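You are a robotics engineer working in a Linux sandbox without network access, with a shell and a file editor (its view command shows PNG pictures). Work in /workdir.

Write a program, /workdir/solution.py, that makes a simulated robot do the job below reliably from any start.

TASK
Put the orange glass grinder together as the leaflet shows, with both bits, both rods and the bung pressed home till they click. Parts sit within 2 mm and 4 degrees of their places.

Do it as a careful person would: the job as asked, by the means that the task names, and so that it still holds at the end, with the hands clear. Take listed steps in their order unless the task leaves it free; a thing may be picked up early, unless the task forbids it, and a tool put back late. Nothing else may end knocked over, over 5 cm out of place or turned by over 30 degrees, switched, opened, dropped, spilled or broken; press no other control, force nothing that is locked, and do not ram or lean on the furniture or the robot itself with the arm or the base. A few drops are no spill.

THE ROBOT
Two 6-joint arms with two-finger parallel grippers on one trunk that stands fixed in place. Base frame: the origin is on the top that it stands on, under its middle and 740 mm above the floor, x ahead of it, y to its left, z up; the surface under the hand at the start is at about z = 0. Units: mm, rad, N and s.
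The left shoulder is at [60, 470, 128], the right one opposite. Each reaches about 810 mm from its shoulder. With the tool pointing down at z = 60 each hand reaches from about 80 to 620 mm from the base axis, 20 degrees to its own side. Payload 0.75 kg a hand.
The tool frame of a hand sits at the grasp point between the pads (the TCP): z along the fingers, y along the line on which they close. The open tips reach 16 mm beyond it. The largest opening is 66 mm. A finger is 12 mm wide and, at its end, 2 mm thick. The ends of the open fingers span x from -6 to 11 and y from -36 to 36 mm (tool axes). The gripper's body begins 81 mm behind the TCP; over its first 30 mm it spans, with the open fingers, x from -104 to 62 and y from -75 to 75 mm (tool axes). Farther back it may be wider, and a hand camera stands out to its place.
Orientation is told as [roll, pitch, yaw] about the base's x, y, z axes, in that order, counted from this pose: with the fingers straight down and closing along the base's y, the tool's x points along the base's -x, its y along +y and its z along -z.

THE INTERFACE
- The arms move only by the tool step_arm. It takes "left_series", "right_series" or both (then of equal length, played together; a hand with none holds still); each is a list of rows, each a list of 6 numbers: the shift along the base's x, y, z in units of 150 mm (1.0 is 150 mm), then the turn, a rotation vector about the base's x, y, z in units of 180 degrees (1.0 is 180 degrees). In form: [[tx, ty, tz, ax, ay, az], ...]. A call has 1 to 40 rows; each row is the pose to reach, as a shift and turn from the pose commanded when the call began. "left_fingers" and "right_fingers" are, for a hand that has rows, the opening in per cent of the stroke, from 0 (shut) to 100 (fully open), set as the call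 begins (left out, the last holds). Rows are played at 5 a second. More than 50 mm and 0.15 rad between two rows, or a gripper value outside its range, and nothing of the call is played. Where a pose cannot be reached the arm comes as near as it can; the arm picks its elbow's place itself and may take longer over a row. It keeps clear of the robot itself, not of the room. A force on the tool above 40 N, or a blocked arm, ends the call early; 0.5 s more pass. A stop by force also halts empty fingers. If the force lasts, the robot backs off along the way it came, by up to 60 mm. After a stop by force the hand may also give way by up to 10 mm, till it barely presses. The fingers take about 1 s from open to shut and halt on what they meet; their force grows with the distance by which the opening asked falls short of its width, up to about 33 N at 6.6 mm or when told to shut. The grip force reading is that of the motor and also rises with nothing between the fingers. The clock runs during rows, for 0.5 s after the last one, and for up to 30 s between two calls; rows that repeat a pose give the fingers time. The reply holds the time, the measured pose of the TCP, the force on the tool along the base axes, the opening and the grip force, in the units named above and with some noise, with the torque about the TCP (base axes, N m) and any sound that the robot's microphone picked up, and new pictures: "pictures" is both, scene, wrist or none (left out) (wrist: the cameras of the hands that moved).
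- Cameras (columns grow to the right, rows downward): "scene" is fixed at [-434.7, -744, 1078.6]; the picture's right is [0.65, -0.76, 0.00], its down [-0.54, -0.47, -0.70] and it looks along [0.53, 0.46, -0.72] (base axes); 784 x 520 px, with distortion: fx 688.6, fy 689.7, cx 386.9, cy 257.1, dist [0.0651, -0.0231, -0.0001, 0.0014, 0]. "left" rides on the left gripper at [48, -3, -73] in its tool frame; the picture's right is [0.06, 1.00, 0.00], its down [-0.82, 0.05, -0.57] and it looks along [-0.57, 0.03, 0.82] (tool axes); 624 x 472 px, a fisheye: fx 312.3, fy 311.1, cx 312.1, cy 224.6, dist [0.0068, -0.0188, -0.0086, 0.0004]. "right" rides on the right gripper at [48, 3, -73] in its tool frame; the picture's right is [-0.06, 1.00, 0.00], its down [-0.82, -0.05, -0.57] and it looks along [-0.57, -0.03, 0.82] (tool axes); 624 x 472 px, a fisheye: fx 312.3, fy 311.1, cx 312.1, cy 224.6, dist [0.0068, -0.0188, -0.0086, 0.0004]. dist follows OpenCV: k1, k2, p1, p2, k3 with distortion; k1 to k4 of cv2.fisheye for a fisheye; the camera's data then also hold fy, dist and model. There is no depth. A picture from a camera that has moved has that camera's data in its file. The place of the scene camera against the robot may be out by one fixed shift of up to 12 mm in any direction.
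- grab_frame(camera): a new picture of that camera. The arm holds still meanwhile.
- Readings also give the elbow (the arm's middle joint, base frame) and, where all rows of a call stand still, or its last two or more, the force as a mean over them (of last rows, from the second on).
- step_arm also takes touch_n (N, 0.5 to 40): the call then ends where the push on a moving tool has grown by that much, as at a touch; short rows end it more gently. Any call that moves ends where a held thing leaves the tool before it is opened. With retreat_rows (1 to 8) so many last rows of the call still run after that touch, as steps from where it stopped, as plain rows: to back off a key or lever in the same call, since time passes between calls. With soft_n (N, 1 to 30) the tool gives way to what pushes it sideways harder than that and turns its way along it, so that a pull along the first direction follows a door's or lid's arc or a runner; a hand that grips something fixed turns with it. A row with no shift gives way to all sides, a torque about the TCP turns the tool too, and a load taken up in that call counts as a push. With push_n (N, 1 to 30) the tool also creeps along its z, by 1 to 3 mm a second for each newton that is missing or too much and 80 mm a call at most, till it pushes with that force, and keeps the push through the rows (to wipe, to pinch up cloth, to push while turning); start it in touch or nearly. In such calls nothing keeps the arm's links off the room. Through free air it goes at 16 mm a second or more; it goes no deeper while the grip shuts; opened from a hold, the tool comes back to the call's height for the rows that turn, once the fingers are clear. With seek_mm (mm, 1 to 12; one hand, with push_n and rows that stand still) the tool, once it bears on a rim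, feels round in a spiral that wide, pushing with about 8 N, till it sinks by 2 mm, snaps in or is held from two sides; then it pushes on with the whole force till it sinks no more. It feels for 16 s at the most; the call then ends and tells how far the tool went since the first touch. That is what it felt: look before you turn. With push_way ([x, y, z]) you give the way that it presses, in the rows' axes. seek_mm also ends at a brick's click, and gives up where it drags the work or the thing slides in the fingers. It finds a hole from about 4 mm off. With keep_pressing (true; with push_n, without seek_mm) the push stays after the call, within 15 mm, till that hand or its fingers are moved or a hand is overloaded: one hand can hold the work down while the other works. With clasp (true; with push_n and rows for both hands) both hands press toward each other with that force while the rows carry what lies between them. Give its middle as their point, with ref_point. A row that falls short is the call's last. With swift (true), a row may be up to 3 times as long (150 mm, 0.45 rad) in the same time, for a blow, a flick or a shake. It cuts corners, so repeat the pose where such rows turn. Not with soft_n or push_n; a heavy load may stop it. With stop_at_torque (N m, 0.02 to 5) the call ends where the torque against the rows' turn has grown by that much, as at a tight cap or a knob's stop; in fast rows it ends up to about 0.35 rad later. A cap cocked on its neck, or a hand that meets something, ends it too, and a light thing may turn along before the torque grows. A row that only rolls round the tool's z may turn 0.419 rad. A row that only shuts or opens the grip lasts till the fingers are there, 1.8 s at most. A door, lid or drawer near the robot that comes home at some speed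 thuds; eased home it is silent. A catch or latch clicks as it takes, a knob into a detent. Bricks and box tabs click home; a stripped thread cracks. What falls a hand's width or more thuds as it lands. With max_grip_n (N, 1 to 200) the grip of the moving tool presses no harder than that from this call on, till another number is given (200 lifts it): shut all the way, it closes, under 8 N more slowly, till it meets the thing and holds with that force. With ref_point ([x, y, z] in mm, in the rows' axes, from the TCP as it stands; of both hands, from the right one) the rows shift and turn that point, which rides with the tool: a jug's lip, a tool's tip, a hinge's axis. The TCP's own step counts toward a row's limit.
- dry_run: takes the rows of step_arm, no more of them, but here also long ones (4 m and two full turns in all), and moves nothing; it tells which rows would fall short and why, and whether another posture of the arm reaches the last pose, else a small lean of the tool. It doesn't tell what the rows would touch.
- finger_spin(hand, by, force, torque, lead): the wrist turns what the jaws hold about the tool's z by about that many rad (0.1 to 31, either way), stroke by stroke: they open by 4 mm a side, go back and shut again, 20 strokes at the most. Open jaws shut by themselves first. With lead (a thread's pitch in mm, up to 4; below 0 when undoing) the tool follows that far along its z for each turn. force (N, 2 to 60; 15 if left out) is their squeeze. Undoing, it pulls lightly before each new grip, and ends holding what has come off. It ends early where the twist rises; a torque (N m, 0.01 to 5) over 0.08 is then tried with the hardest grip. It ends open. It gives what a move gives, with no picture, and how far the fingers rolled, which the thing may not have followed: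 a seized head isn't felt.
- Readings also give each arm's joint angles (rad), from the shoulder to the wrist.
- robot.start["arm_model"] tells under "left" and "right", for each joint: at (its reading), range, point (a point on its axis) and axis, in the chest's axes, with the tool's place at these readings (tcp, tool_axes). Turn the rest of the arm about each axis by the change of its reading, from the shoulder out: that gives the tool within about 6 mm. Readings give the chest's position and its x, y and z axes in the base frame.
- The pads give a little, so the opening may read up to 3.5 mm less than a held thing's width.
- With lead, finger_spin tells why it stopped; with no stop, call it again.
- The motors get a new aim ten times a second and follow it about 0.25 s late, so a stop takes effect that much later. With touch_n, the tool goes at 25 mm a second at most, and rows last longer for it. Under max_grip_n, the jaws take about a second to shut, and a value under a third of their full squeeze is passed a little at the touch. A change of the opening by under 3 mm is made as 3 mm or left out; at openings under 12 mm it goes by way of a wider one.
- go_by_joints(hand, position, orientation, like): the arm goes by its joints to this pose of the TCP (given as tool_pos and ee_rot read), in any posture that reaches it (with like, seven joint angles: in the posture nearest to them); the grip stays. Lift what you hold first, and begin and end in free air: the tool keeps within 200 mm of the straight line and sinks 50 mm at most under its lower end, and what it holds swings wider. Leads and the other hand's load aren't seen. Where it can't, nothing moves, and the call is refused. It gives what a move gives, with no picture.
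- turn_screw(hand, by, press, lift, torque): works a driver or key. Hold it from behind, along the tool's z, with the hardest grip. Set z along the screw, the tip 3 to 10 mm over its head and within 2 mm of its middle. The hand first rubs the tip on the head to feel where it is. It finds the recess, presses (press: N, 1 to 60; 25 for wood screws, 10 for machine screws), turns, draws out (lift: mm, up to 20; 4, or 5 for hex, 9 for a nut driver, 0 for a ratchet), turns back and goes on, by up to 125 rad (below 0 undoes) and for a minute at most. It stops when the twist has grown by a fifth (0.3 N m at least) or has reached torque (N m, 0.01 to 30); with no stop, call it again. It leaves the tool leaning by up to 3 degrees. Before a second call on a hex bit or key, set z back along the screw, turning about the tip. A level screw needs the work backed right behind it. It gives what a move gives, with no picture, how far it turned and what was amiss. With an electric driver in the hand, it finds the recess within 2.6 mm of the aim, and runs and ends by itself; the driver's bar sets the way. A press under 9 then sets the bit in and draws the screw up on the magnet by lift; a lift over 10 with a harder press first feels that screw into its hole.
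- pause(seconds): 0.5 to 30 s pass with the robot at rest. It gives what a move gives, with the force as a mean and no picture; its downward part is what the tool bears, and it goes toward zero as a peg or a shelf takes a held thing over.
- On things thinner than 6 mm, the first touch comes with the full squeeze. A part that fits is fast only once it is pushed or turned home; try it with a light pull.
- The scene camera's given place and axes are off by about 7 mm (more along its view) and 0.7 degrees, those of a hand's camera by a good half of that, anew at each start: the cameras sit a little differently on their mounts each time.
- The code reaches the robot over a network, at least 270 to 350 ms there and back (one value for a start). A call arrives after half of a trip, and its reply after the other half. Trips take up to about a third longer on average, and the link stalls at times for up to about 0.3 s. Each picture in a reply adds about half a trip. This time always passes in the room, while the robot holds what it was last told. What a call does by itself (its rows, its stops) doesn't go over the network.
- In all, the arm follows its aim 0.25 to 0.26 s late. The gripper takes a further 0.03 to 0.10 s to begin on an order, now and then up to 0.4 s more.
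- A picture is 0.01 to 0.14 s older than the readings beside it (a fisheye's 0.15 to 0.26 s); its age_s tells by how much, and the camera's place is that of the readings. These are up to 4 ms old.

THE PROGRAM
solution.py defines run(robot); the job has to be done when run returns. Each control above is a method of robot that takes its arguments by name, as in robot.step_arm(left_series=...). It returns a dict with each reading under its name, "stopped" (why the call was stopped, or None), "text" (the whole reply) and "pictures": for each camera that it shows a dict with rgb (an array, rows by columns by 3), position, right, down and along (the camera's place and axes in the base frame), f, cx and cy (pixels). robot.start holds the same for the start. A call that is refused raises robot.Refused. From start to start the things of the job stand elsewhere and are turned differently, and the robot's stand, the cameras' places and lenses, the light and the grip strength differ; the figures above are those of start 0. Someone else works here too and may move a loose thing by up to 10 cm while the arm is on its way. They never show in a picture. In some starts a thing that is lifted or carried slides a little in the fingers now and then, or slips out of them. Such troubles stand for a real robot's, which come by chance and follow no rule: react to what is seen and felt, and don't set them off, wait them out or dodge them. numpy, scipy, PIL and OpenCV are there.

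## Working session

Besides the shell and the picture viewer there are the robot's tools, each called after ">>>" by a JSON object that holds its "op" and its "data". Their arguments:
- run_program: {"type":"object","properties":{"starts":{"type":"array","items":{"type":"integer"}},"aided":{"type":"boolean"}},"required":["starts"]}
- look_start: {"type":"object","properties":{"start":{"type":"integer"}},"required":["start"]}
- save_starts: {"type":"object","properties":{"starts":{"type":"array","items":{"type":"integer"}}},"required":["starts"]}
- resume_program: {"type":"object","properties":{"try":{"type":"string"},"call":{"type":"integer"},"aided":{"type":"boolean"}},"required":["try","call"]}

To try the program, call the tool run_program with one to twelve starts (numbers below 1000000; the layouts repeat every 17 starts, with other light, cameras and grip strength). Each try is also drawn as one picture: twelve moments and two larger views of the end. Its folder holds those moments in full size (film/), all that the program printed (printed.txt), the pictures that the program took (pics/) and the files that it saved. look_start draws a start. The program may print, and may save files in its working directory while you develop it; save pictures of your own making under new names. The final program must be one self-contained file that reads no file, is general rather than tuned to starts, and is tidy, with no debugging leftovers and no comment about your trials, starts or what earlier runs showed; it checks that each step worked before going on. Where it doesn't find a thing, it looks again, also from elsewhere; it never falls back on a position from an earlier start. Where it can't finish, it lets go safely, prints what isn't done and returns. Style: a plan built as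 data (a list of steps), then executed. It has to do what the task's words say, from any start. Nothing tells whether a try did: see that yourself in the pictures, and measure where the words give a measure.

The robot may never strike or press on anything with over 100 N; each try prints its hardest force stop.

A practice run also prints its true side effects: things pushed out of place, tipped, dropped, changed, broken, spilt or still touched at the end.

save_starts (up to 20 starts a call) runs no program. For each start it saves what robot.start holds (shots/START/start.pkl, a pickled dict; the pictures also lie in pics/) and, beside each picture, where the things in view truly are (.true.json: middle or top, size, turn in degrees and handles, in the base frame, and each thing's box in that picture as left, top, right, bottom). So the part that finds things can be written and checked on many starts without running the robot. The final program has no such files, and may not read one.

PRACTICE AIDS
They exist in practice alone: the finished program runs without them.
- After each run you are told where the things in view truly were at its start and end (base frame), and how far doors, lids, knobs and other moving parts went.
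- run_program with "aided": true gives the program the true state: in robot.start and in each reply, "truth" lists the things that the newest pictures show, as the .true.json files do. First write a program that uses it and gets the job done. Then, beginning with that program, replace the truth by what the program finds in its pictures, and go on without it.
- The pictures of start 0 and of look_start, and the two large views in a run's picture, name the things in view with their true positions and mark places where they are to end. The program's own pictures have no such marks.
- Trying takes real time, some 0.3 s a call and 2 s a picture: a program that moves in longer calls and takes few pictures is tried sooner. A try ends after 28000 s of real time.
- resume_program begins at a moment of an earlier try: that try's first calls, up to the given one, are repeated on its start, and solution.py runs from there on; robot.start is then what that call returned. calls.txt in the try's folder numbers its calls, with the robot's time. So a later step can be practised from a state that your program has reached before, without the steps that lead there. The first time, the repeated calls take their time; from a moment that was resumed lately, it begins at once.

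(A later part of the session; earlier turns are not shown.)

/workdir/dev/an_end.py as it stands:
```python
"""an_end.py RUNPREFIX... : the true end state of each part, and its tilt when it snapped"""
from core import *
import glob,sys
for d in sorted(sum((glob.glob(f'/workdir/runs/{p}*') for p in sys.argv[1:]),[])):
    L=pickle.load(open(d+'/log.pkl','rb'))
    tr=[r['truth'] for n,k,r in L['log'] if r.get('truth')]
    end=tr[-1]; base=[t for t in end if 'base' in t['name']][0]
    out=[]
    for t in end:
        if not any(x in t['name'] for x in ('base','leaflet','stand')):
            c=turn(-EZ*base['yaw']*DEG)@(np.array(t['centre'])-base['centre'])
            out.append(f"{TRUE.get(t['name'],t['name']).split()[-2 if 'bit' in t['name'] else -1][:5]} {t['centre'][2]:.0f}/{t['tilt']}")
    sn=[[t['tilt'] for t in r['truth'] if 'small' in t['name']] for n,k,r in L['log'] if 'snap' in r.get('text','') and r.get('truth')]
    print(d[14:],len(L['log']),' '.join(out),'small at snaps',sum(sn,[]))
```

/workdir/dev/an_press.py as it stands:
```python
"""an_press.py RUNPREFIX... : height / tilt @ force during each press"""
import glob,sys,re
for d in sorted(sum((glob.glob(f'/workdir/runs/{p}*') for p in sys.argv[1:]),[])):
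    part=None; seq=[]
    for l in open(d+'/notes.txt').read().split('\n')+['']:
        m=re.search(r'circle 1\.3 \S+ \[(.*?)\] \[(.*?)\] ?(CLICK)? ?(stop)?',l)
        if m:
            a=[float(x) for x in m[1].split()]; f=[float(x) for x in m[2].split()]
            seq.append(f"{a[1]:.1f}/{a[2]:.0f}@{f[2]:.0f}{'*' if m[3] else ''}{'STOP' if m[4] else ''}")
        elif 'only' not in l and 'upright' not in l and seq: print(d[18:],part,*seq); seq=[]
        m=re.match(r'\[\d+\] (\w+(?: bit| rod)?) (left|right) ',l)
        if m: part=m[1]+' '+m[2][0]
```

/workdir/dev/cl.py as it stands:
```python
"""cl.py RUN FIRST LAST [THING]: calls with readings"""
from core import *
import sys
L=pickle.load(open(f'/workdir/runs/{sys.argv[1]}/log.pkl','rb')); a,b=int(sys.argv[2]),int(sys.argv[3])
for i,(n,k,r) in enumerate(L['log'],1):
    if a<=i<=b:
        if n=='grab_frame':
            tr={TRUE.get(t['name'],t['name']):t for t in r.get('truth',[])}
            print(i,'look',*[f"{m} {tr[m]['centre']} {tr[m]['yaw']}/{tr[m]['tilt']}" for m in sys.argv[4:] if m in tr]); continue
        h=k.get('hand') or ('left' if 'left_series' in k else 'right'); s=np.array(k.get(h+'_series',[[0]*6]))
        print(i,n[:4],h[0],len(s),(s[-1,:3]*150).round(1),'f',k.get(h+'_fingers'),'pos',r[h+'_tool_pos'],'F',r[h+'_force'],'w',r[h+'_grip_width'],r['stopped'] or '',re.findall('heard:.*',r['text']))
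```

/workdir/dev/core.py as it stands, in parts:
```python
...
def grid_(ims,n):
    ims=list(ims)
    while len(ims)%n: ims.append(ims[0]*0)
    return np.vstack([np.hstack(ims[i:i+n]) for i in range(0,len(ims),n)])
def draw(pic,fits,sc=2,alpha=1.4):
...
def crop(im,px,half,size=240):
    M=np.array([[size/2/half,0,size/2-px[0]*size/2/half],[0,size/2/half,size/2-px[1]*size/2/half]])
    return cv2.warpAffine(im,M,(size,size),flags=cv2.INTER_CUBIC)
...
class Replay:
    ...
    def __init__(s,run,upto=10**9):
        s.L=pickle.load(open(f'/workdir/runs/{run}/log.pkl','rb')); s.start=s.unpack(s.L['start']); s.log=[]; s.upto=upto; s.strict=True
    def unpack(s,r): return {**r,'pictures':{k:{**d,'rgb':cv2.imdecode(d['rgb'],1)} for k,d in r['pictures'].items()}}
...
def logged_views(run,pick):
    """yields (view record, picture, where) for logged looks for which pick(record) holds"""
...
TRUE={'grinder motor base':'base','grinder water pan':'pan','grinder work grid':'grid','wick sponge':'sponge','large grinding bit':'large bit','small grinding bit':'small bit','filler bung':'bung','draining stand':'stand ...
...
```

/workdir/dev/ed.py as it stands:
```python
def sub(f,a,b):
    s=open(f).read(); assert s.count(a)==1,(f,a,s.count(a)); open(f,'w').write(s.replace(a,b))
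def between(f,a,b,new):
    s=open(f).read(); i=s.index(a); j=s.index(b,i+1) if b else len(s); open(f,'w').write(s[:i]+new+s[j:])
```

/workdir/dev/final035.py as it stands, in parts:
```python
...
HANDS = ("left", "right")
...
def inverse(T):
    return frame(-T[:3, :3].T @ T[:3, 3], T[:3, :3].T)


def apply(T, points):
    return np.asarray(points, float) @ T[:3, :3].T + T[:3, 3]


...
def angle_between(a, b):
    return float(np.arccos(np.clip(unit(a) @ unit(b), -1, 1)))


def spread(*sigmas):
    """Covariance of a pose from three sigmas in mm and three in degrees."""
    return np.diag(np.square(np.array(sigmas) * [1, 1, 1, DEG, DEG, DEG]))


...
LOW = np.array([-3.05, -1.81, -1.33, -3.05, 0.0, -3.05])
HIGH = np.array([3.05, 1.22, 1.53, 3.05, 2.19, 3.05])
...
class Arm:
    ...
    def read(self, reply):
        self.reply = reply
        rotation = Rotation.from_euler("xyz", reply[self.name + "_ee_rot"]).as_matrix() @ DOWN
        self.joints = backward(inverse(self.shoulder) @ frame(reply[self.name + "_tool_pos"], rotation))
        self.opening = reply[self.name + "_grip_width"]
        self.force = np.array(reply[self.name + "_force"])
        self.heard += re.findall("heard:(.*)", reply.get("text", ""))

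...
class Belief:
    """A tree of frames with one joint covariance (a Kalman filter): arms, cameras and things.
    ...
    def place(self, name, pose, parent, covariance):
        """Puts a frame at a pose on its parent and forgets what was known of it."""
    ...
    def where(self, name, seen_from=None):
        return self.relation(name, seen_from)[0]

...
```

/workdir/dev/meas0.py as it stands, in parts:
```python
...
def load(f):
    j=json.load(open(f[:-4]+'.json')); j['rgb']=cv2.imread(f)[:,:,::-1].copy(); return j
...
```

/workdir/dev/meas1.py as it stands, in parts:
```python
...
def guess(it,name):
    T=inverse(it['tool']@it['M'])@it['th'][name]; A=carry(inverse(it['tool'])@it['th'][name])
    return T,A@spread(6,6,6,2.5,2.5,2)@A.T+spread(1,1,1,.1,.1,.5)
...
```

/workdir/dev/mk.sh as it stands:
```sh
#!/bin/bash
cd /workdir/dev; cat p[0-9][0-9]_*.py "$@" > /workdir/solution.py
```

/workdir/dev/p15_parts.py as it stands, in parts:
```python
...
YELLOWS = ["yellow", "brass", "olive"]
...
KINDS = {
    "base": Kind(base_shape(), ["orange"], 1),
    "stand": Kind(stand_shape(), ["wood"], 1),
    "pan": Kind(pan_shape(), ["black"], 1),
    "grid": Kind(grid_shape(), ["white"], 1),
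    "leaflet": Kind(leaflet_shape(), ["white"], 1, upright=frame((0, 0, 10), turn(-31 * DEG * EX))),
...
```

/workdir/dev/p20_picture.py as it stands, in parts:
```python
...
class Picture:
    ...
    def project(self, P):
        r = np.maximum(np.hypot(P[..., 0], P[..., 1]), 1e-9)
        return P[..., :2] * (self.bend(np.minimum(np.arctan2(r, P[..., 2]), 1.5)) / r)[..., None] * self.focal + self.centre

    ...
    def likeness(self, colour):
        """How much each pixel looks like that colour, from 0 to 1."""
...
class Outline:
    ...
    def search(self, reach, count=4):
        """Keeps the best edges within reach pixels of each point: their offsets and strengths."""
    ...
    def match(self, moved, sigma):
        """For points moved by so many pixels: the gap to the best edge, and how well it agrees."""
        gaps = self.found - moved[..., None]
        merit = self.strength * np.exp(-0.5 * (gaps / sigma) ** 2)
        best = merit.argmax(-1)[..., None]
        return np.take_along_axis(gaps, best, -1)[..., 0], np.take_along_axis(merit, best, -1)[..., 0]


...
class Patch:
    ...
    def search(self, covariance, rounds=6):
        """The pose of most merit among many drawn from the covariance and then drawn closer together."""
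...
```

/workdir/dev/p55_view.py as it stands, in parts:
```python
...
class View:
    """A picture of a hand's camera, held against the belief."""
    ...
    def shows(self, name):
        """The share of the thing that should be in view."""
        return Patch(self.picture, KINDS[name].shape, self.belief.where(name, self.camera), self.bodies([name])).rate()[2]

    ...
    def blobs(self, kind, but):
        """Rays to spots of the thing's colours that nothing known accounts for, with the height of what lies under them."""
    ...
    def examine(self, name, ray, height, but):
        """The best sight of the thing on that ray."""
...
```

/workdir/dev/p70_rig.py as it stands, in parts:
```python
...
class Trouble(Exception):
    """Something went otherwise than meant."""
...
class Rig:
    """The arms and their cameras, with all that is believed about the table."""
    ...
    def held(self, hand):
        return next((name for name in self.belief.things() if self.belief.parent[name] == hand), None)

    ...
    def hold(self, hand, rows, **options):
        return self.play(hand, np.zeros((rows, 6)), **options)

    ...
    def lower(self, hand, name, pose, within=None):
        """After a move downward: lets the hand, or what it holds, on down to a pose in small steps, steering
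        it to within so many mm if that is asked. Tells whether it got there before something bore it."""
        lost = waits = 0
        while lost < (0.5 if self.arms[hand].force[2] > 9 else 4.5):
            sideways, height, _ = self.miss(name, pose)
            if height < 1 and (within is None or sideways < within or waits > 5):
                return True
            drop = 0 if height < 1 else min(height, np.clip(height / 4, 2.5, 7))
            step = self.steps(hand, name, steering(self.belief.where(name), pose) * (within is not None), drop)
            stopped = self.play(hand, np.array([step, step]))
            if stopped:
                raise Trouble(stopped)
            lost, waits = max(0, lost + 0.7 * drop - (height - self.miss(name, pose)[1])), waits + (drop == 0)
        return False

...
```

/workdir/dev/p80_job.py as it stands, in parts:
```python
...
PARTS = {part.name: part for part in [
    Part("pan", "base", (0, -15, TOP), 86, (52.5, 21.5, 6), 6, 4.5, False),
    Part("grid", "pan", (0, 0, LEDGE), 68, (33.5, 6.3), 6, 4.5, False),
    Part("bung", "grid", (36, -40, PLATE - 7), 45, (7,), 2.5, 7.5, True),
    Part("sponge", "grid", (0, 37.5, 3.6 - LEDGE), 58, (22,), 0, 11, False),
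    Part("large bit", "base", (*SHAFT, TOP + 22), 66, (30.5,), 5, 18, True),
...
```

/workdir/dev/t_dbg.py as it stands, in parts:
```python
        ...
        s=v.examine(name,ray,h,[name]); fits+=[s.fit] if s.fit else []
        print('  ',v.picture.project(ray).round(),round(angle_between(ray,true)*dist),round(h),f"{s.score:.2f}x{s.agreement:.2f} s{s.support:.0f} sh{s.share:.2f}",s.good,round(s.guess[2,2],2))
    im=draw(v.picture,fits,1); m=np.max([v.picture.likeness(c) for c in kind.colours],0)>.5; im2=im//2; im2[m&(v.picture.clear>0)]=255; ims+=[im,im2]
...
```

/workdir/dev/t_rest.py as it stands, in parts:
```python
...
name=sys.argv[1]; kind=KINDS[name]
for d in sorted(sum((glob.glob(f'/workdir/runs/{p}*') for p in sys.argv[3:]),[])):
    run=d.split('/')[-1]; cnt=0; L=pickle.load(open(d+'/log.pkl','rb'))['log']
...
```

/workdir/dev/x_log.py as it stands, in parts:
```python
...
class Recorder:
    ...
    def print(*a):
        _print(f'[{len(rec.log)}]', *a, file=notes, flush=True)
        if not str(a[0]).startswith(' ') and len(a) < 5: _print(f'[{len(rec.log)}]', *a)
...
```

```bash
cd /workdir/dev; export OMP_NUM_THREADS=1; for s in 1 5 7; do sed -n '/LAID/,$p' ../runs/038_start$s/notes.txt | cut -c1-120; echo; done; python3 an_press.py 038; python3 an_end.py 038; head -20 ../runs/038_start1/notes.txt
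```

```text
[220] shield: LAID at [438. 363.  12.]
[223] shield: let fall
[227] shield left 24.44 tilt 0 at [-62.   0.  18.] w 36 True
[233]    close left [35.3   1.19 -0.66  0.15]
[242]    grasp [ 0.58 -0.37  0.41]
[245]    hand over left 1.26 [-0.76  0.37  0.56 -1.31  1.72 -2.16]
[253]    close right [38.17  2.25  3.2   0.45]
[265]    grasp [0.41 0.14 1.05]
[277]    close shield [14.    0.21  0.18  0.31]
[283]    rim 51 [0.38 2.01 0.87]
[297]    felt [4.6 2.4 3.7] [ 0.7  3.3 12.2]
[299]    seen [1.  1.6 2.2] 
[302]    after True [1.18 1.45 1.28]
[304]    after True [0.29 0.85 0.28]
[305] not done: pan, grid, bung, sponge, large bit, small bit

[169] shield: LAID at [463.  60.  11.]
[172] shield: let fall
[175] shield left 24.58 tilt 0 at [-62.   0.  18.] w 36 True
[182]    close left [ 3.243e+01  1.960e+00 -3.000e-02  2.700e-01]
[190]    grasp [0.32 0.98 0.39]
[193]    hand over left 1.31 [-0.75  0.35  0.58 -1.3   1.75 -2.18]
[201]    close right [32.54  1.04  3.5   0.33]
[218]    grasp [ 0.67 -0.07  0.84]
[230]    close shield [13.33  0.65 -0.94  0.14]
[239]    rim 51 [0.42 1.12 0.4 ]
[253]    felt [0.3 1.7 1. ] [ 3.   4.6 10.1]
[255]    seen [0.6 0.9 1.2] 
[258]    after True [0.39 0.76 0.91]
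[259] not done: pan, grid, bung, sponge, large bit, small bit

[196] shield: LAID at [237. 396.  13.]
[199] shield: let fall
[202] shield left 24.46 tilt 0 at [-62.   0.  18.] w 36 True
[208]    close left [33.7   0.47  0.22  0.58]
[218]    grasp [0.47 0.45 0.56]
[221]    hand over left 0.93 [-1.4   0.46  0.1   2.22  0.84 -0.83]
[229]    close right [36.15  0.26  2.83  0.45]
[239]    grasp [ 0.58 -0.18  0.45]
[251]    close shield [10.96  0.8   2.39  0.29]
[270]    rim 51 [0.13 3.04 0.92]
[288]    felt [4.9 0.9 2.6] [ 0.6 -2.  10.7]
[290]    seen [0.8 0.5 0.3] 
[293]    after True [0.17 1.27 0.9 ]
[294] not done: pan, grid, bung, sponge, large bit, small bit

start1 first rod l 2.1/4@2 1.6/4@11 1.4/3@14 0.5/1@19* 0.5/0@24*
start1 second rod l 2.1/1@3 2.0/1@11 1.9/1@15 0.9/1@20* 0.7/0@24*
start5 first rod l 1.8/2@5 1.8/2@4 0.8/1@7* 0.8/0@21*
start5 second rod l 2.6/1@4 2.5/1@10 2.4/1@10 1.4/0@18* 1.3/0@22*
start7 first rod l 1.8/0@8 1.8/0@9 1.7/0@12 0.8/0@14* 0.7/1@19* 0.6/1@24*
start7 second rod l 2.8/1@6 2.7/1@9 1.8/1@9* 1.8/1@14* 1.3/0@16* 1.4/0@23*
038_start1 305 pan 13/0 grid 12/0 spong 23/0 shiel 133/0 large 11/0 small 15/0 bung 10/0 rod 96/0 rod 96/0 small at snaps [0, 0]
038_start5 259 pan 13/0 grid 12/0 spong 23/0 shiel 133/0 large 11/0 small 15/0 bung 10/0 rod 96/0 rod 96/0 small at snaps [0, 0]
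038_start7 294 pan 13/0 grid 12/0 spong 23/0 shiel 133/0 large 11/0 small 15/0 bung 10/0 rod 96/0 rod 96/0 small at snaps [0, 0]
[19] first rod left -0.17 tilt -30 at [ 0.  0. 33.] w 10 False
[25]    close left [27.32  0.89  0.39  0.65]
[33]    grasp [0.6  0.97 0.65]
[44]    close first rod [28.05  0.87 -1.46  0.13]
[51]    rim 14 [ 0.35 -0.9   0.19]
[59]    felt [1.4 2.2 1.1] [-0.8  1.9 11.2]
[61]    seen [0.3 2.5 3.6] 
[63]    circle 1.3 4 [0.7 2.1 3.8] [ 1.4 -3.2  2. ]  
[65]    circle 1.3 4 [0.7 1.6 3.5] [  2.5 -10.6  11. ]  
[67]    circle 1.3 4 [0.6 1.4 2.6] [ 1.4 -6.  14.1]  
[69]    circle 1.3 4 [0.4 0.5 1.2] [ 1.5 -6.5 19.1] CLICK 
[71]    circle 1.3 4 [0.2 0.5 0.4] [ 0.1 -0.7 24. ] CLICK 
[75]    after True [0.16 0.46 0.28]
[77] second rod left -0.17 tilt -22 at [ 0.  0. 33.] w 10 False
[83]    close left [22.69  0.65 -0.22  0.1 ]
[93]    grasp [ 0.26 -1.14  0.55]
[103]    close second rod [25.62  1.83  1.08  0.46]
[110]    circle 1.5 1 [ 2.4 18.   0.5] [  4.3 -10.    1. ]  
[112]    circle 2 1 [ 1.  19.1  0.2] [  7.1 -15.4   2.7]  
[114]    circle 2.5 1 [ 0.7 22.3  0.3] [-6.1 11.6 -6.6]  
```

View /workdir/runs/038_start5/film.png

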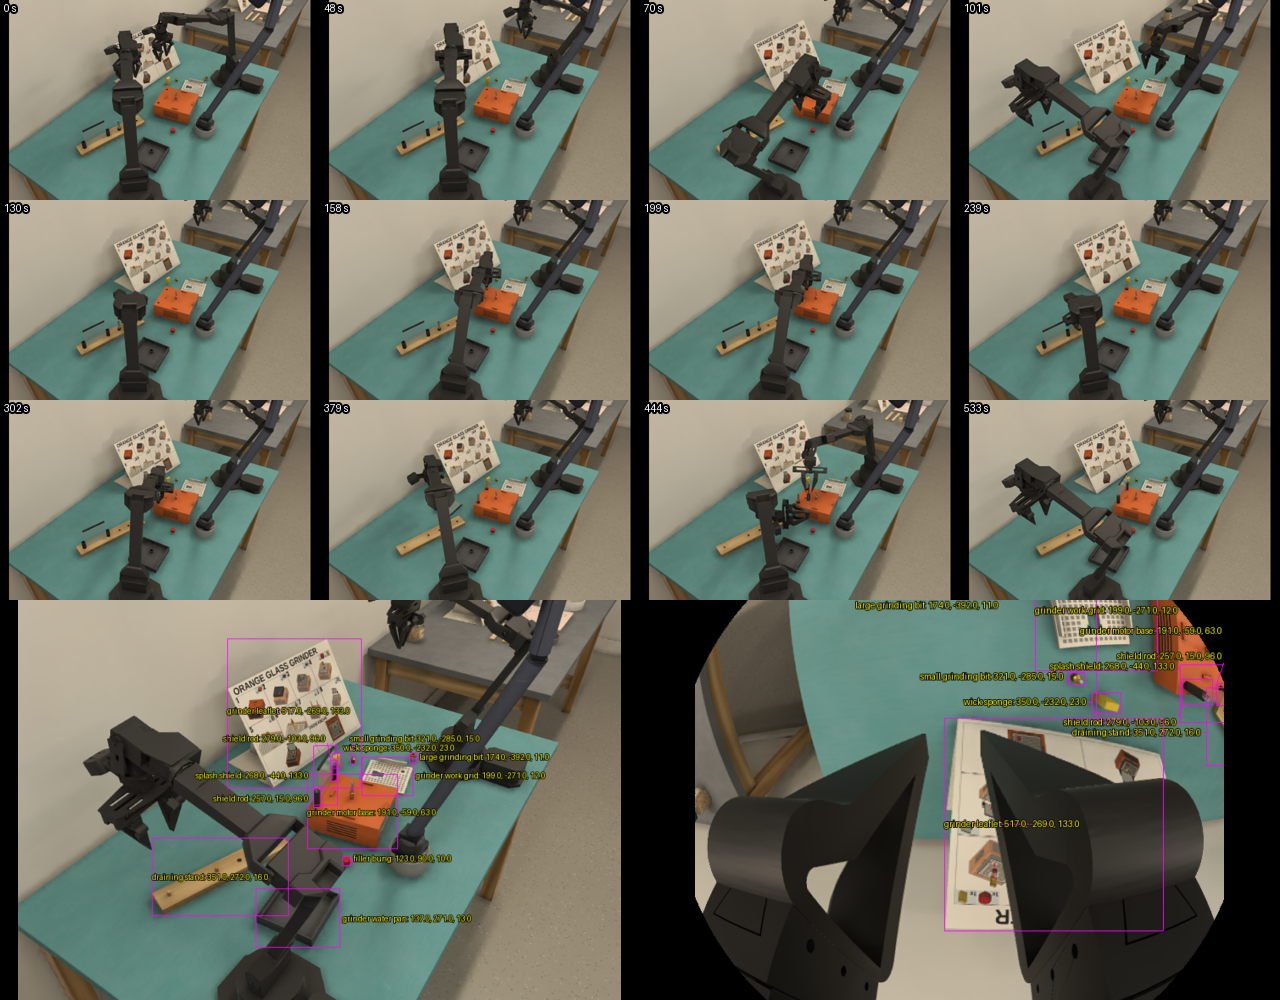

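```bash
cd /workdir/dev; export OMP_NUM_THREADS=1; sed -n '17,50p' ../runs/038_start1/notes.txt; python3 cl.py 038_start1 102 116 rod | cut -c1-220
```

```text
[103]    close second rod [25.62  1.83  1.08  0.46]
[110]    circle 1.5 1 [ 2.4 18.   0.5] [  4.3 -10.    1. ]  
[112]    circle 2 1 [ 1.  19.1  0.2] [  7.1 -15.4   2.7]  
[114]    circle 2.5 1 [ 0.7 22.3  0.3] [-6.1 11.6 -6.6]  
[116]    circle 3 1 [ 1.5 19.1  0.1] [-1.8  6.6 -3.3]  
[118]    circle 3.5 1 [ 0.9 19.4  0.2] [-4.6 10.9 -3.6]  
[120]    circle 4 1 [ 1.3 17.1  0.6] [ 2.6 -5.5  0.2]  
[122]    circle 5 1 [ 1.5 17.6  0.2] [-7.6 16.6 -5. ]  
[122]    felt [ 1.5 17.6  0.2] [-7.6 16.6 -5. ]
[124]    seen [ 2.2 17.5  0.3] 
[130]    close second rod [4.85 1.47 4.59 0.48]
[140]    rim 14 [0.34 2.56 0.68]
[147]    circle 1.5 1 [0.5 9.9 1.2] [-2.4  3.1 -5.7]  
[150]    felt [0.6 7.1 1.4] [ 1.3 -5.8  4.5]
[152]    seen [0.5 6.8 1.5] 
[158]    close second rod [5.89 1.23 4.52 0.79]
[171]    rim 14 [0.25 3.19 0.76]
[182]    felt [0.9 2.  1.5] [  5.3 -11.3  10.5]
[184]    seen [0.5 2.3 0.7] 
[186]    circle 1.3 4 [0.2 2.1 0.8] [ 0.3 -0.4  2.6]  
[188]    circle 1.3 4 [0.3 2.  1.1] [ 2.1 -6.  10.7]  
[190]    circle 1.3 4 [0.4 1.9 0.9] [ 4.1 -6.1 15. ]  
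[192]    circle 1.3 4 [0.1 0.9 0.6] [  6.2 -13.9  19.6] CLICK 
[194]    circle 1.3 4 [0.3 0.7 0.3] [  4.5 -12.3  23.9] CLICK 
[198]    after True [0.33 1.66 0.35]
[200] shield left 21.21 tilt 0 at [ 0.  0. 93.] w 5 True
[206]    close left [34.6   0.55  0.97  0.23]
[215]    grasp [ 0.51 -0.61  0.46]
[220] shield: LAID at [438. 363.  12.]
[223] shield: let fall
[227] shield left 24.44 tilt 0 at [-62.   0.  18.] w 36 True
[233]    close left [35.3   1.19 -0.66  0.15]
[242]    grasp [ 0.58 -0.37  0.41]
[245]    hand over left 1.26 [-0.76  0.37  0.56 -1.31  1.72 -2.16]
102 step l 7 [  0.1  -0.8 -24.3] f None pos [325.4, -102.1, 131.1] F [9.7, -19.9, 2.5] w 8.5  []
103 look
104 step l 2 [ 0.6  0.9 -2.9] f None pos [325.2, -101.6, 131.5] F [0.2, -1.8, -3.1] w 8.5  []
105 step l 2 [ 0.7  0.6 -2.7] f None pos [325.8, -101.6, 130.6] F [7.1, -18.8, 2.5] w 8.5  []
106 step l 2 [ 0.2  0.6 -2.8] f None pos [326.2, -101.3, 130.0] F [6.5, -13.3, 2.7] w 8.5  []
107 step l 2 [-0.   0.5 -2.8] f None pos [326.4, -101.0, 130.0] F [4.8, -12.2, 2.6] w 8.5  []
108 look
109 step l 11 [-0.6  0.6 -2.8] f None pos [325.7, -98.5, 123.1] F [4.3, -10.0, 1.0] w 8.5  []
110 look
111 step l 11 [-0.1 -1.2 -1.9] f None pos [325.5, -99.5, 124.3] F [7.1, -15.4, 2.7] w 8.5  []
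112 look
113 step l 11 [-0.1 -0.3 -2.2] f None pos [325.9, -99.7, 127.5] F [-6.1, 11.6, -6.6] w 8.5  []
114 look
115 step l 11 [-0.3 -0.1 -2.4] f None pos [325.4, -99.1, 124.4] F [-1.8, 6.6, -3.3] w 8.5  []
116 look
```

```bash
cd /workdir/dev; export OMP_NUM_THREADS=1; cat > an_felt.py <<'E'
"""an_felt.py RUNPREFIX... : height and force where let_down ended, and before the first stir"""
import glob,sys,re,collections
out=collections.defaultdict(list)
for d in sorted(sum((glob.glob(f'/workdir/runs/{p}*') for p in sys.argv[1:]),[])):
    part=None
    try: lines=open(d+'/notes.txt').read().split('\n')
    except: continue
    for l in lines:
        m=re.match(r'\[\d+\] (\w+(?: bit| rod)?) (left|right) ',l)
        if m: part=m[1].replace('first ','').replace('second ','')
        m=re.search(r'felt \[(.*?)\] \[(.*?)\]',l)
        if m: out[part].append((float(m[1].split()[1]),float(m[2].split()[2])))
for p,v in out.items(): print(p,' '.join(f'{h:.0f}@{f:.0f}' for h,f in sorted(v,key=lambda x:x[1])))
E
python3 an_felt.py 031 032 033 034 036 037 038
```

```text
pan 30@-1 56@1 -0@10 1@10 1@10 -2@10 1@10 1@11 0@11 -0@12 4@13 -0@14 1@14 1@14 0@16
grid 1@9 4@9 4@9 1@10 1@12 1@13 1@13 2@13 0@13 -0@14 1@15 0@15 2@15 1@17
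bung 14@-0 10@1 1@6 2@7 6@8 5@10 4@11 4@11 4@12 4@12 4@13 1@13 4@13 4@14 4@14 4@14 3@15 1@15 2@16
sponge 0@1 23@4 -1@6 -1@10 -0@10 -0@11 -1@11 -2@11 -0@12 -1@12 -2@12 0@13 -1@13 -1@13 -1@14
large bit 41@-0 15@6 15@8 15@8 14@9 14@10 7@11 8@11 8@12 7@12 7@12 7@13 14@15 6@16 6@16 6@18 6@18
small bit 6@2 7@3 7@4 7@10 6@10 6@11 5@11 5@15 5@15 5@17 6@17
rod 18@-5 15@-3 20@1 25@3 2@4 7@4 3@6 2@9 2@9 2@9 2@9 2@10 2@10 3@10 2@10 2@10 3@10 2@10 2@10 2@10 2@10 2@10 2@11 2@11 2@11 2@12 2@12 2@12 2@12 2@12 3@12 3@12 2@12 2@12 3@13 2@13 2@13 2@13 2@14 2@14 2@14 3@14 1@15 3@15
shield 2@6 0@6 11@6 1@6 2@6 -0@8 -0@8 51@10 2@10 -0@10 2@10 1@11 1@11 0@12 2@12 50@16
```

```bash
cd /workdir/dev; export OMP_NUM_THREADS=1; python3 - <<'E'
from ed import *
sub('p70_rig.py','''        while lost < (0.5 if self.arms[hand].force[2] > 9 else 4.5):
''','''        while lost < np.select(self.arms[hand].force[2] > np.array([9, 3.5]), [0.5, 4.5], 9):
''')
E
python3 -c "
import numpy as np
for f in (10,5,1): print(np.select(f > np.array([9, 3.5]), [0.5, 4.5], 9))"
cat > x_drop.py <<'E'

_follow = Rig.follow
DROP = None
_rng = None
def follow(s, hand, path, **options):
    global _rng, DROP
    if _rng is None:
        _rng = np.random.default_rng(int(abs(s.robot.start["left_tool_pos"][0] * 10)) + 1)
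        DROP = set(_rng.permutation(list(PARTS))[:4])
    name = s.held(hand)
    if name in DROP and len(path) > 5 and _rng.random() < 0.6:
        DROP.discard(name)
        k = int(_rng.uniform(0.3, 0.9) * len(path)) + 1
        _follow(s, hand, path[:k], **options)
        print(f"{name}: DROPPED at {s.belief.where(name)[:3, 3].round()}")
        s.hold(hand, 3, opening=s.grips[hand].width + 3.5)
        s.hold(hand, 3, opening=s.grips[hand].width + 14)
        s.hold(hand, 7, opening=0)
        raise Trouble("let fall")
    return _follow(s, hand, path, **options)
Rig.follow = follow
E
./mk.sh x_drop.py x_log.py
```

```text
0.5
4.5
9.0
```

>>> {"op": "run_program", "data": {"starts": [13,14,15,16,3], "aided": true}}

```text
start 13: the program ran to its end; ended at 1740 s after 874 calls; force stops 0; side effects: none; picture: runs/039_start13/film.png
truly, at the start (base frame, mm): grinder motor base middle [177.0, 54.0, 63.0], turned -85.0 degrees; grinder water pan middle [-28.0, 287.0, 13.0], turned -95.0 degrees; grinder work grid middle [226.0, -200.0, 12.0], turned -133.0 degrees; wick sponge middle [48.0, -170.0, 23.0], turned -157.0 degrees; splash shield middle [285.0, 459.0, 69.0], turned -87.0 degrees; large grinding bit middle [269.0, -374.0, 11.0], turned 51.0 degrees; small grinding bit middle [-7.0, -254.0, 15.0], turned 35.0 degrees; filler bung middle [218.0, 232.0, 10.0], turned 175.0 degrees; shield rod middle [291.0, 339.0, 42.0], turned -87.0 degrees; shield rod middle [294.0, 289.0, 42.0], turned -87.0 degrees; draining stand middle [289.0, 379.0, 16.0], turned -87.0 degrees
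truly, at the end (base frame, mm): grinder motor base middle [177.0, 54.0, 63.0], turned -85.0 degrees; grinder water pan middle [162.0, 53.0, 85.0], turned -85.0 degrees; grinder work grid middle [162.0, 54.0, 103.0], turned -85.0 degrees; wick sponge middle [200.0, 57.0, 99.0], turned -85.0 degrees; splash shield middle [255.0, 60.0, 133.0], turned -85.0 degrees; large grinding bit middle [182.0, 54.0, 105.0], turned 178.0 degrees; small grinding bit middle [182.0, 54.0, 131.0], turned -1.0 degrees; filler bung middle [125.0, 15.0, 101.0], turned 39.0 degrees; shield rod middle [250.0, 121.0, 96.0], turned -147.0 degrees; shield rod middle [260.0, 1.0, 96.0], turned -149.0 degrees; draining stand middle [286.0, 382.0, 16.0], turned -87.0 degrees
[142] grid: DROPPED at [ 222. -204.   26.]
[145] grid: let fall
[338] sponge: DROPPED at [  45. -175.   55.]
[341] sponge: let fall
[364] sponge: lost sight of it on the way down
[480] large bit: DROPPED at [ 266. -376.   55.]
[483] large bit: let fall
[874] the grinder is put together

start 14: the program ran to its end; ended at 759 s after 400 calls; force stops 0; side effects: none; picture: runs/039_start14/film.png
truly, at the start (base frame, mm): grinder motor base middle [282.0, 36.0, 63.0], turned -100.0 degrees; grinder water pan middle [99.0, 258.0, 13.0], turned 132.0 degrees; grinder work grid middle [255.0, -193.0, 12.0], turned -78.0 degrees; wick sponge middle [420.0, -314.0, 23.0], turned -176.0 degrees; splash shield middle [351.0, 408.0, 69.0], turned -92.0 degrees; large grinding bit middle [42.0, -126.0, 11.0], turned -40.0 degrees; small grinding bit middle [336.0, -371.0, 15.0], turned -47.0 degrees; filler bung middle [429.0, 410.0, 10.0], turned 86.0 degrees; shield rod middle [347.0, 288.0, 42.0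], turned -92.0 degrees; shield rod middle [345.0, 238.0, 42.0], turned -92.0 degrees; draining stand middle [348.0, 328.0, 16.0], turned -92.0 degrees; grinder leaflet middle [558.0, -28.0, 133.0], turned -88.0 degrees
truly, at the end (base frame, mm): grinder motor base middle [282.0, 36.0, 63.0], turned -100.0 degrees; grinder water pan middle [267.0, 38.0, 85.0], turned -100.0 degrees; grinder work grid middle [268.0, 38.0, 103.0], turned -100.0 degrees; wick sponge middle [305.0, 32.0, 99.0], turned 80.0 degrees; splash shield middle [351.0, 408.0, 69.0], turned -92.0 degrees; large grinding bit middle [42.0, -99.0, 9.0], turned 32.0 degrees; small grinding bit middle [336.0, -371.0, 15.0], turned -47.0 degrees; filler bung middle [222.0, 9.0, 101.0], turned 147.0 degrees; shield rod middle [347.0, 288.0, 42.0], turned -92.0 degrees; shield rod middle [345.0, 238.0, 42.0], turned -92.0 degrees
[107] grid: DROPPED at [285. -81. 149.]
[110] grid: let fall
[306] sponge: DROPPED at [ 422. -311.   48.]
[309] sponge: let fall
[393] large bit: DROPPED at [  44. -120.   45.]
[396] large bit: let fall
[400] large bit: the left arm can't go straight there
[400] large bit: the left arm can't go straight there
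[400] large bit: the left arm can't go straight there
[400] large bit: the left arm can't go straight there
[400] large bit: the left arm can't go straight there
[400] large bit: the left arm can't go straight there
[400] large bit: the left arm can't go straight there
[400] large bit: the left arm can't go straight there
[400] large bit: the left arm can't go straight there
[400] large bit: the left arm can't go straight there
[400] large bit: the left arm can't go straight there
[400] clearing away: the left arm can't go straight there
[400] clearing away: the left arm can't go straight there
[400] clearing away: the left arm can't go straight there
[400] not done: large bit, small bit, first rod, second rod, shield

start 15: the program ran to its end; ended at 1729 s after 904 calls; force stops 0; side effects: none; picture: runs/039_start15/film.png
truly, at the start (base frame, mm): grinder motor base middle [206.0, 21.0, 63.0], turned -169.0 degrees; grinder water pan middle [194.0, 285.0, 13.0], turned -14.0 degrees; grinder work grid middle [292.0, -180.0, 12.0], turned 92.0 degrees; wick sponge middle [235.0, -320.0, 23.0], turned 25.0 degrees; splash shield middle [391.0, 321.0, 69.0], turned -89.0 degrees; large grinding bit middle [407.0, -142.0, 11.0], turned 40.0 degrees; small grinding bit middle [311.0, -295.0, 15.0], turned 125.0 degrees; filler bung middle [356.0, 128.0, 10.0], turned 138.0 degrees; shield rod middle [393.0, 201.0, 42.0], turned -89.0 degrees; shield rod middle [395.0, 151.0, 42.0], turned -89.0 degrees; grinder leaflet middle [552.0, -31.0, 133.0], turned -86.0 degrees; draining stand middle [393.0, 241.0, 16.0], turned -89.0 degrees
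truly, at the end (base frame, mm): grinder motor base middle [206.0, 21.0, 63.0], turned -169.0 degrees; grinder water pan middle [203.0, 35.0, 85.0], turned -169.0 degrees; grinder work grid middle [202.0, 35.0, 103.0], turned -169.0 degrees; wick sponge middle [209.0, -2.0, 99.0], turned -169.0 degrees; splash shield middle [222.0, -55.0, 133.0], turned -169.0 degrees; large grinding bit middle [207.0, 16.0, 105.0], turned -4.0 degrees; small grinding bit middle [207.0, 16.0, 131.0], turned 170.0 degrees; filler bung middle [159.0, 67.0, 101.0], turned 178.0 degrees; shield rod middle [280.0, -44.0, 96.0], turned -163.0 degrees; shield rod middle [163.0, -67.0, 96.0], turned 77.0 degrees; draining stand middle [388.0, 244.0, 16.0], turned -89.0 degrees
[38] pan: DROPPED at [189. 290.  29.]
[41] pan: let fall
[139] grid: DROPPED at [307.  -2. 148.]
[142] grid: let fall
[337] sponge: DROPPED at [ 266. -138.  115.]
[340] sponge: let fall
[589] first rod: DROPPED at [196. 300. 313.]
[592] first rod: let fall
[644] first rod: stopped in row 12 (left hand): the held thing left the tool; the commanded pose is now the measured one
[904] the grinder is put together

start 16: the program ran to its end; ended at 2099 s after 992 calls; force stops 0; side effects: none; picture: runs/039_start16/film.png
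truly, at the start (base frame, mm): grinder motor base middle [210.0, -46.0, 63.0], turned -86.0 degrees; grinder water pan middle [68.0, 167.0, 13.0], turned 51.0 degrees; grinder work grid middle [361.0, -231.0, 12.0], turned 97.0 degrees; wick sponge middle [171.0, -342.0, 23.0], turned 57.0 degrees; splash shield middle [311.0, 338.0, 69.0], turned -83.0 degrees; large grinding bit middle [116.0, -202.0, 11.0], turned 89.0 degrees; small grinding bit middle [112.0, -329.0, 15.0], turned 137.0 degrees; filler bung middle [394.0, 41.0, 10.0], turned 101.0 degrees; shield rod middle [327.0, 219.0, 42.0], turned -83.0 degrees; shield rod middle [333.0, 169.0, 42.0], turned -83.0 degrees; grinder leaflet middle [547.0, -155.0, 133.0], turned -89.0 degrees; draining stand middle [322.0, 258.0, 16.0], turned -83.0 degrees
truly, at the end (base frame, mm): grinder motor base middle [210.0, -46.0, 63.0], turned -86.0 degrees; grinder water pan middle [195.0, -46.0, 85.0], turned -86.0 degrees; grinder work grid middle [196.0, -46.0, 103.0], turned -86.0 degrees; wick sponge middle [233.0, -43.0, 99.0], turned -86.0 degrees; splash shield middle [288.0, -40.0, 133.0], turned -86.0 degrees; large grinding bit middle [215.0, -45.0, 105.0], turned 71.0 degrees; small grinding bit middle [215.0, -45.0, 131.0], turned -128.0 degrees; filler bung middle [158.0, -85.0, 101.0], turned 74.0 degrees; shield rod middle [284.0, 20.0, 96.0], turned -147.0 degrees; shield rod middle [292.0, -100.0, 96.0], turned 82.0 degrees; draining stand middle [318.0, 263.0, 16.0], turned -83.0 degrees
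[160] grid: DROPPED at [ 358. -234.   46.]
[163] grid: let fall
[253] bung: DROPPED at [394.  39.  22.]
[256] bung: let fall
[418] sponge: DROPPED at [ 280. -136.  199.]
[421] sponge: let fall
[450] sponge: lost sight of it on the way down
[725] first rod: DROPPED at [340.  43. 101.]
[728] first rod: let fall
[745] first rod: can't get a close look at the first rod
[749] first rod: lost sight of it on the way down
[766] first rod: can't get a close look at the first rod
[784] first rod: can't get a close look at the first rod
[799] first rod: can't get a close look at the first rod
[992] the grinder is put together

start 3: the program ran to its end; ended at 3076 s after 1074 calls; force stops 0; side effects: none; picture: runs/039_start3/film.png
truly, at the start (base frame, mm): grinder motor base middle [171.0, -6.0, 63.0], turned 173.0 degrees; grinder water pan middle [208.0, 193.0, 13.0], turned 90.0 degrees; grinder work grid middle [258.0, -251.0, 12.0], turned -114.0 degrees; wick sponge middle [63.0, -240.0, 23.0], turned -165.0 degrees; splash shield middle [390.0, 317.0, 69.0], turned -91.0 degrees; large grinding bit middle [206.0, -418.0, 11.0], turned 91.0 degrees; small grinding bit middle [135.0, -176.0, 15.0], turned 34.0 degrees; filler bung middle [436.0, 185.0, 11.0], turned 87.0 degrees; shield rod middle [389.0, 197.0, 42.0], turned -91.0 degrees; shield rod middle [389.0, 147.0, 42.0], turned -91.0 degrees; grinder leaflet middle [519.0, -232.0, 133.0], turned -91.0 degrees; draining stand middle [389.0, 237.0, 16.0], turned -91.0 degrees
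truly, at the end (base frame, mm): grinder motor base middle [171.0, -6.0, 63.0], turned 173.0 degrees; grinder water pan middle [173.0, 9.0, 85.0], turned 173.0 degrees; grinder work grid middle [174.0, 10.0, 103.0], turned 173.0 degrees; wick sponge middle [169.0, -27.0, 99.0], turned 173.0 degrees; splash shield middle [390.0, 317.0, 69.0], turned -91.0 degrees; large grinding bit middle [216.0, -55.0, 109.0], turned 143.0 degrees; small grinding bit middle [135.0, -176.0, 15.0], turned 34.0 degrees; filler bung middle [143.0, 54.0, 101.0], turned -124.0 degrees; shield rod middle [389.0, 197.0, 42.0], turned -91.0 degrees; shield rod middle [389.0, 147.0, 42.0], turned -91.0 degrees; draining stand middle [389.0, 237.0, 16.0], turned -91.0 degrees; grinder leaflet middle [519.0, -232.0, 133.0], turned -91.0 degrees
[119] grid: DROPPED at [ 257. -254.   64.]
[122] grid: let fall
[210] bung: DROPPED at [426. 189.  42.]
[213] bung: let fall
[457] large bit: DROPPED at [216. -54. 159.]
[460] large bit: let fall
[516] large bit: can't find the large bit
[571] large bit: can't find the large bit
[629] large bit: can't find the large bit
[683] large bit: can't find the large bit
[740] large bit: can't find the large bit
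[795] large bit: can't find the large bit
[850] large bit: can't find the large bit
[906] large bit: can't find the large bit
[963] large bit: can't find the large bit
[1018] large bit: can't find the large bit
[1074] large bit: can't find the large bit
[1074] not done: large bit, small bit, first rod, second rod, shield
```

```bash
cd /workdir/dev; export OMP_NUM_THREADS=1; sed -n '/^\[3[6-9]/,$p' ../runs/039_start14/notes.txt | head; python3 cl.py 039_start14 388 400 | cut -c1-200; python3 - <<'E'
from core import *
L=pickle.load(open('/workdir/runs/039_start14/log.pkl','rb'))
for i in range(390,400):
    r=L['log'][i][2]
    if 'left_joint angles' in r: print(i+1,r['left_joint angles'])
print(LOW,HIGH)
E
python3 sv.py 039_start3 456 490 0.5
```

```text
[366]    felt [1.3 0.1 1.7] [ 2.3 15.2  7.8]
[368]    seen [0.8 0.  1.7] 
[371]    after True [1.08 0.2  1.53]
[375]    off middle [-0.31  0.72  0.17  0.04 -0.    0.07] 0.82
[377] large bit left -0.11 tilt -22 at [ 0.  0. 13.] w 19 False
[383]    close left [21.35  2.05 -0.75  0.39]
[391]    grasp [ 0.36 -0.25  0.39]
[393] large bit: DROPPED at [  44. -120.   45.]
[396] large bit: let fall
[400] large bit: the left arm can't go straight there
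388 step l 2 [-0.4 -0.4 -2.5] f None pos [46.6, -122.6, 31.9] F [0.7, -3.1, 3.8] w 33.9  []
389 step l 2 [ 0.   0.3 -2.3] f None pos [46.4, -122.1, 29.3] F [1.2, -3.3, 4.0] w 33.9  []
390 look
391 step l 2 [ 0.2  0.1 -2.5] f None pos [46.5, -122.0, 26.4] F [0.7, 0.0, 3.5] w 33.9  []
392 step l 8 [0. 0. 0.] f 0.0 pos [46.3, -121.9, 25.9] F [0.0, 3.8, 4.7] w 16.7  []
393 step l 9 [ 0.4  0.2 73.6] f None pos [45.3, -119.5, 71.0] F [0.5, 1.1, -6.4] w 16.7  []
394 step l 3 [0. 0. 0.] f 34.090909090909086 pos [44.9, -119.9, 74.0] F [0.9, -7.1, -3.0] w 22.7  []
395 step l 3 [0. 0. 0.] f 50.0 pos [45.1, -120.1, 74.8] F [0.4, -4.9, -3.4] w 32.8  []
396 step l 7 [0. 0. 0.] f 0.0 pos [44.9, -120.1, 75.9] F [0.1, -7.7, -3.1] w 0.0  []
397 step l 3 [0. 0. 0.] f None pos [44.9, -120.2, 76.4] F [1.0, -8.7, -2.7] w 0.0  []
398 step l 7 [ 0.2  2.4 34.2] f None pos [44.8, -119.5, 107.2] F [-0.7, 2.3, -5.3] w 0.0  []
399 step l 7 [-0.1  1.1  2. ] f None pos [44.9, -118.9, 133.1] F [-2.9, 20.3, -5.5] w 0.0  []
400 step l 7 [ 0.3  1.3 28.7] f None pos [45.5, -118.7, 161.2] F [-2.2, 20.7, -6.0] w 0.0  []
391 [1.463, 0.867, 0.0, 0.932, 0.426, 1.222, -1.253]
392 [1.463, 0.869, 0.0, 0.932, 0.426, 1.222, -1.253]
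393 [1.463, 0.82, 0.0, 0.871, 0.414, 1.326, -1.203]
394 [1.464, 0.815, 0.0, 0.869, 0.41, 1.326, -1.201]
395 [1.464, 0.815, 0.0, 0.869, 0.41, 1.326, -1.201]
396 [1.464, 0.813, 0.0, 0.867, 0.41, 1.326, -1.201]
397 [1.464, 0.812, 0.0, 0.867, 0.41, 1.326, -1.201]
398 [1.464, 0.798, 0.0, 0.792, 0.403, 1.412, -1.169]
399 [1.464, 0.812, 0.0, 0.681, 0.398, 1.511, -1.127]
400 [1.464, 0.853, 0.0, 0.504, 0.394, 1.641, -1.08]
[-3.05 -1.81 -1.33 -3.05  0.   -3.05] [3.05 1.22 1.53 3.05 2.19 3.05]
456 r large bit 0.67 0.46 s53 x0 |
463 r base 0.53 0.71 s79 x1 | grid 0.56 0.53 s80 x8 | pan 0.66 0.21 s63 x3 |
465 r base 0.68 0.78 s117 x2 | grid 0.64 0.66 s103 x5 | stand 0.71 1.00 s50 x2 |
468 l grid 0.75 0.76 s47 x1 | stand 0.83 1.00 s113 x4 |
470 r base 0.74 0.74 s89 x3 | grid 0.84 0.93 s112 x1 |
472 l grid 0.79 0.88 s177 x1 | stand 0.71 1.00 s82 x1 |
475 r grid 0.85 0.85 s299 x0 |
478 l stand 0.86 1.00 s57 x1 |
480 r base 0.66 0.69 s83 x1 | grid 0.79 0.86 s125 x2 |
482 l stand 0.49 1.00 s72 x3 |
485 r
488 l grid 0.76 0.89 s134 x0 | stand 0.73 1.00 s84 x1 |
```

View /workdir/tmp/a.png

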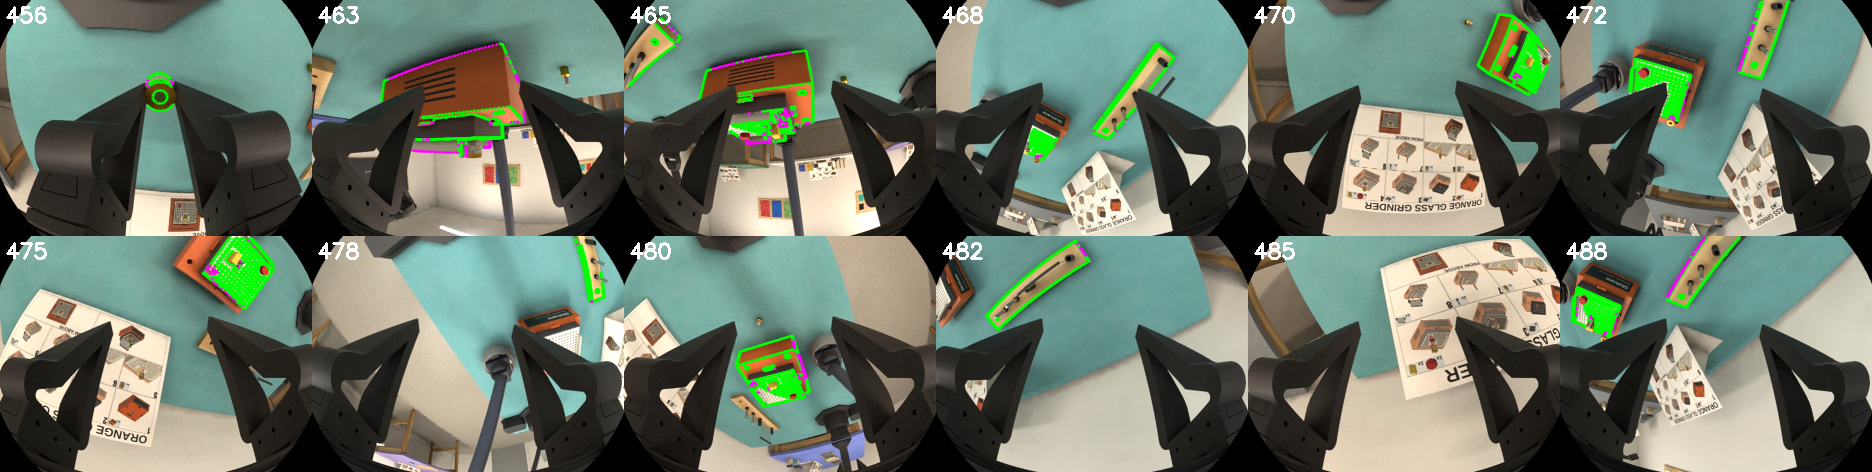

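```bash
cd /workdir/dev; export OMP_NUM_THREADS=1; cat > t_on.py <<'E'
"""t_on.py RUN NAME FIRST LAST: blobs and sights of a thing in logged views"""
from core import *
import sys
run,name,a,z=sys.argv[1],sys.argv[2],int(sys.argv[3]),int(sys.argv[4]); kind=KINDS[name]; ims=[]
log=pickle.load(open(f'/workdir/runs/{run}/log.pkl','rb'))['log']; truth={i+1:e[2].get('truth') for i,e in enumerate(log) if a<=i+1<=z}; del log
for v,p,W in logged_views(run,lambda v:a<=v['call']<=z):
    b=Belief([])
    for n,T in W.items():
        if n!=name and n not in HANDS: b.place(n,T,None,spread(1,1,1.5,.3,.3,.3) if 'camera' in n else spread(.3,.3,.3,.1,.1,.1))
    view=View(b,v['hand'],p); cam=W[v['hand']+' camera']
    tr=[t for t in truth[v['call']] or [] if TRUE.get(t['name'],'rod' if 'rod' in t['name'] else 'shield') in name and (t['tilt']>20 or 'rod' not in name)]
    if not tr: continue
    P=apply(inverse(cam),tr[0]['centre']); px=p.project(P[None])[0]
    if not p.shows(px[None])[0]: continue
    print(v['call'],'dist',round(np.linalg.norm(P)),tr[0]['centre'],tr[0]['tilt'],'px',px.round()); fits=[]
    for ray,h in view.blobs(kind,[name]):
        s=view.examine(name,ray,h,[name]); off=angle_between(ray,P)*np.linalg.norm(P)
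        fits+=[s.fit] if s.fit else []
        print('    off',round(off),'h',round(h),f"{s.score:.2f}x{s.agreement:.2f} s{s.support:.0f} sh{s.share:.2f}",s.good,round(s.guess[2,2],2), [(n,round(view.examine(n,ray,h,[name]).worth,2)) for n in KINDS if n!=name and KINDS[n].colours is kind.colours is YELLOWS] if s.good else '')
    half=max(30,kind.size.max()*312/np.linalg.norm(P)*1.3)
    im=crop(draw(p,fits,4,1.0),px*4,half*4,400); m=(np.max([p.likeness(c) for c in kind.colours],0)>.5).astype(np.uint8)*255
    cv2.putText(im,str(v['call']),(5,22),0,.7,(255,255,255),2); ims+=[im,crop(cv2.cvtColor(m,cv2.COLOR_GRAY2BGR),px,half,400)]
cv2.imwrite('/workdir/tmp/a.png',grid_(ims[:24],6))
E
python3 t_on.py 039_start3 "large bit" 461 516
```

```text
463 dist 185 [216.0, -55.0, 109.0] 0 px [324. 295.]
465 dist 240 [216.0, -55.0, 109.0] 0 px [317. 239.]
    off 233 h 21 0.00x0.00 s0 sh0.00 False 1.0 
468 dist 532 [216.0, -55.0, 109.0] 0 px [202. 318.]
    off 6 h 0 0.44x0.28 s6 sh0.73 False 1.0 
    off 45 h 118 0.39x0.21 s7 sh0.84 False 0.01 
470 dist 417 [216.0, -55.0, 109.0] 0 px [536. 150.]
    off 607 h 0 0.30x0.22 s7 sh0.99 False 1.0 
    off 7 h 102 0.34x0.27 s11 sh0.99 False -0.0 
    off 175 h 20 0.32x0.40 s9 sh0.99 False -0.0 
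472 dist 384 [216.0, -55.0, 109.0] 0 px [223. 241.]
    off 4 h 75 0.49x0.43 s10 sh0.66 False 1.0 
    off 166 h 107 0.31x0.52 s6 sh0.99 False 0.0 
475 dist 307 [216.0, -55.0, 109.0] 0 px [423.  67.]
    off 3 h 101 0.36x0.35 s13 sh0.99 False 0.0 
    off 138 h 16 0.00x0.00 s0 sh0.00 False 1.0 
480 dist 436 [216.0, -55.0, 109.0] 0 px [259. 296.]
    off 7 h 104 0.60x0.26 s19 sh0.99 False 1.0 
    off 60 h 22 0.25x0.25 s5 sh1.00 False 0.0 
    off 178 h 20 0.33x0.42 s9 sh0.99 False 0.0 
488 dist 475 [216.0, -55.0, 109.0] 0 px [ 89. 201.]
    off 5 h 0 0.51x0.13 s4 sh0.46 False 1.0 
    off 57 h 120 0.31x0.31 s8 sh1.00 False -0.0 
    off 259 h 21 0.00x0.31 s0 sh0.99 False 1.0 
498 dist 390 [216.0, -55.0, 109.0] 0 px [394. 256.]
    off 5 h 100 0.54x0.32 s18 sh0.99 False -1.0 
    off 52 h 122 0.00x0.30 s0 sh1.00 False 1.0 
    off 224 h 21 0.00x0.22 s0 sh0.99 False 1.0 
501 dist 331 [216.0, -55.0, 109.0] 0 px [321. 201.]
    off 5 h 102 0.65x0.23 s25 sh0.99 False 1.0 
    off 156 h 31 0.00x0.21 s0 sh0.99 False 1.0 
    off 94 h 21 0.25x0.14 s5 sh0.98 False -0.0 
510 dist 175 [216.0, -55.0, 109.0] 0 px [312. 192.]
    off 7 h 104 0.48x0.14 s38 sh0.99 False 1.0 
    off 63 h 21 0.00x0.00 s0 sh0.00 False 1.0 
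515 dist 230 [216.0, -55.0, 109.0] 0 px [260. 393.]
    off 8 h 110 0.29x0.24 s8 sh0.58 False -0.0 
    off 189 h 24 0.23x0.26 s14 sh0.99 False -0.01 
    off 50 h 101 0.00x0.22 s0 sh0.99 False 1.0 
    off 38 h 21 0.00x0.27 s0 sh0.99 False 1.0 
```

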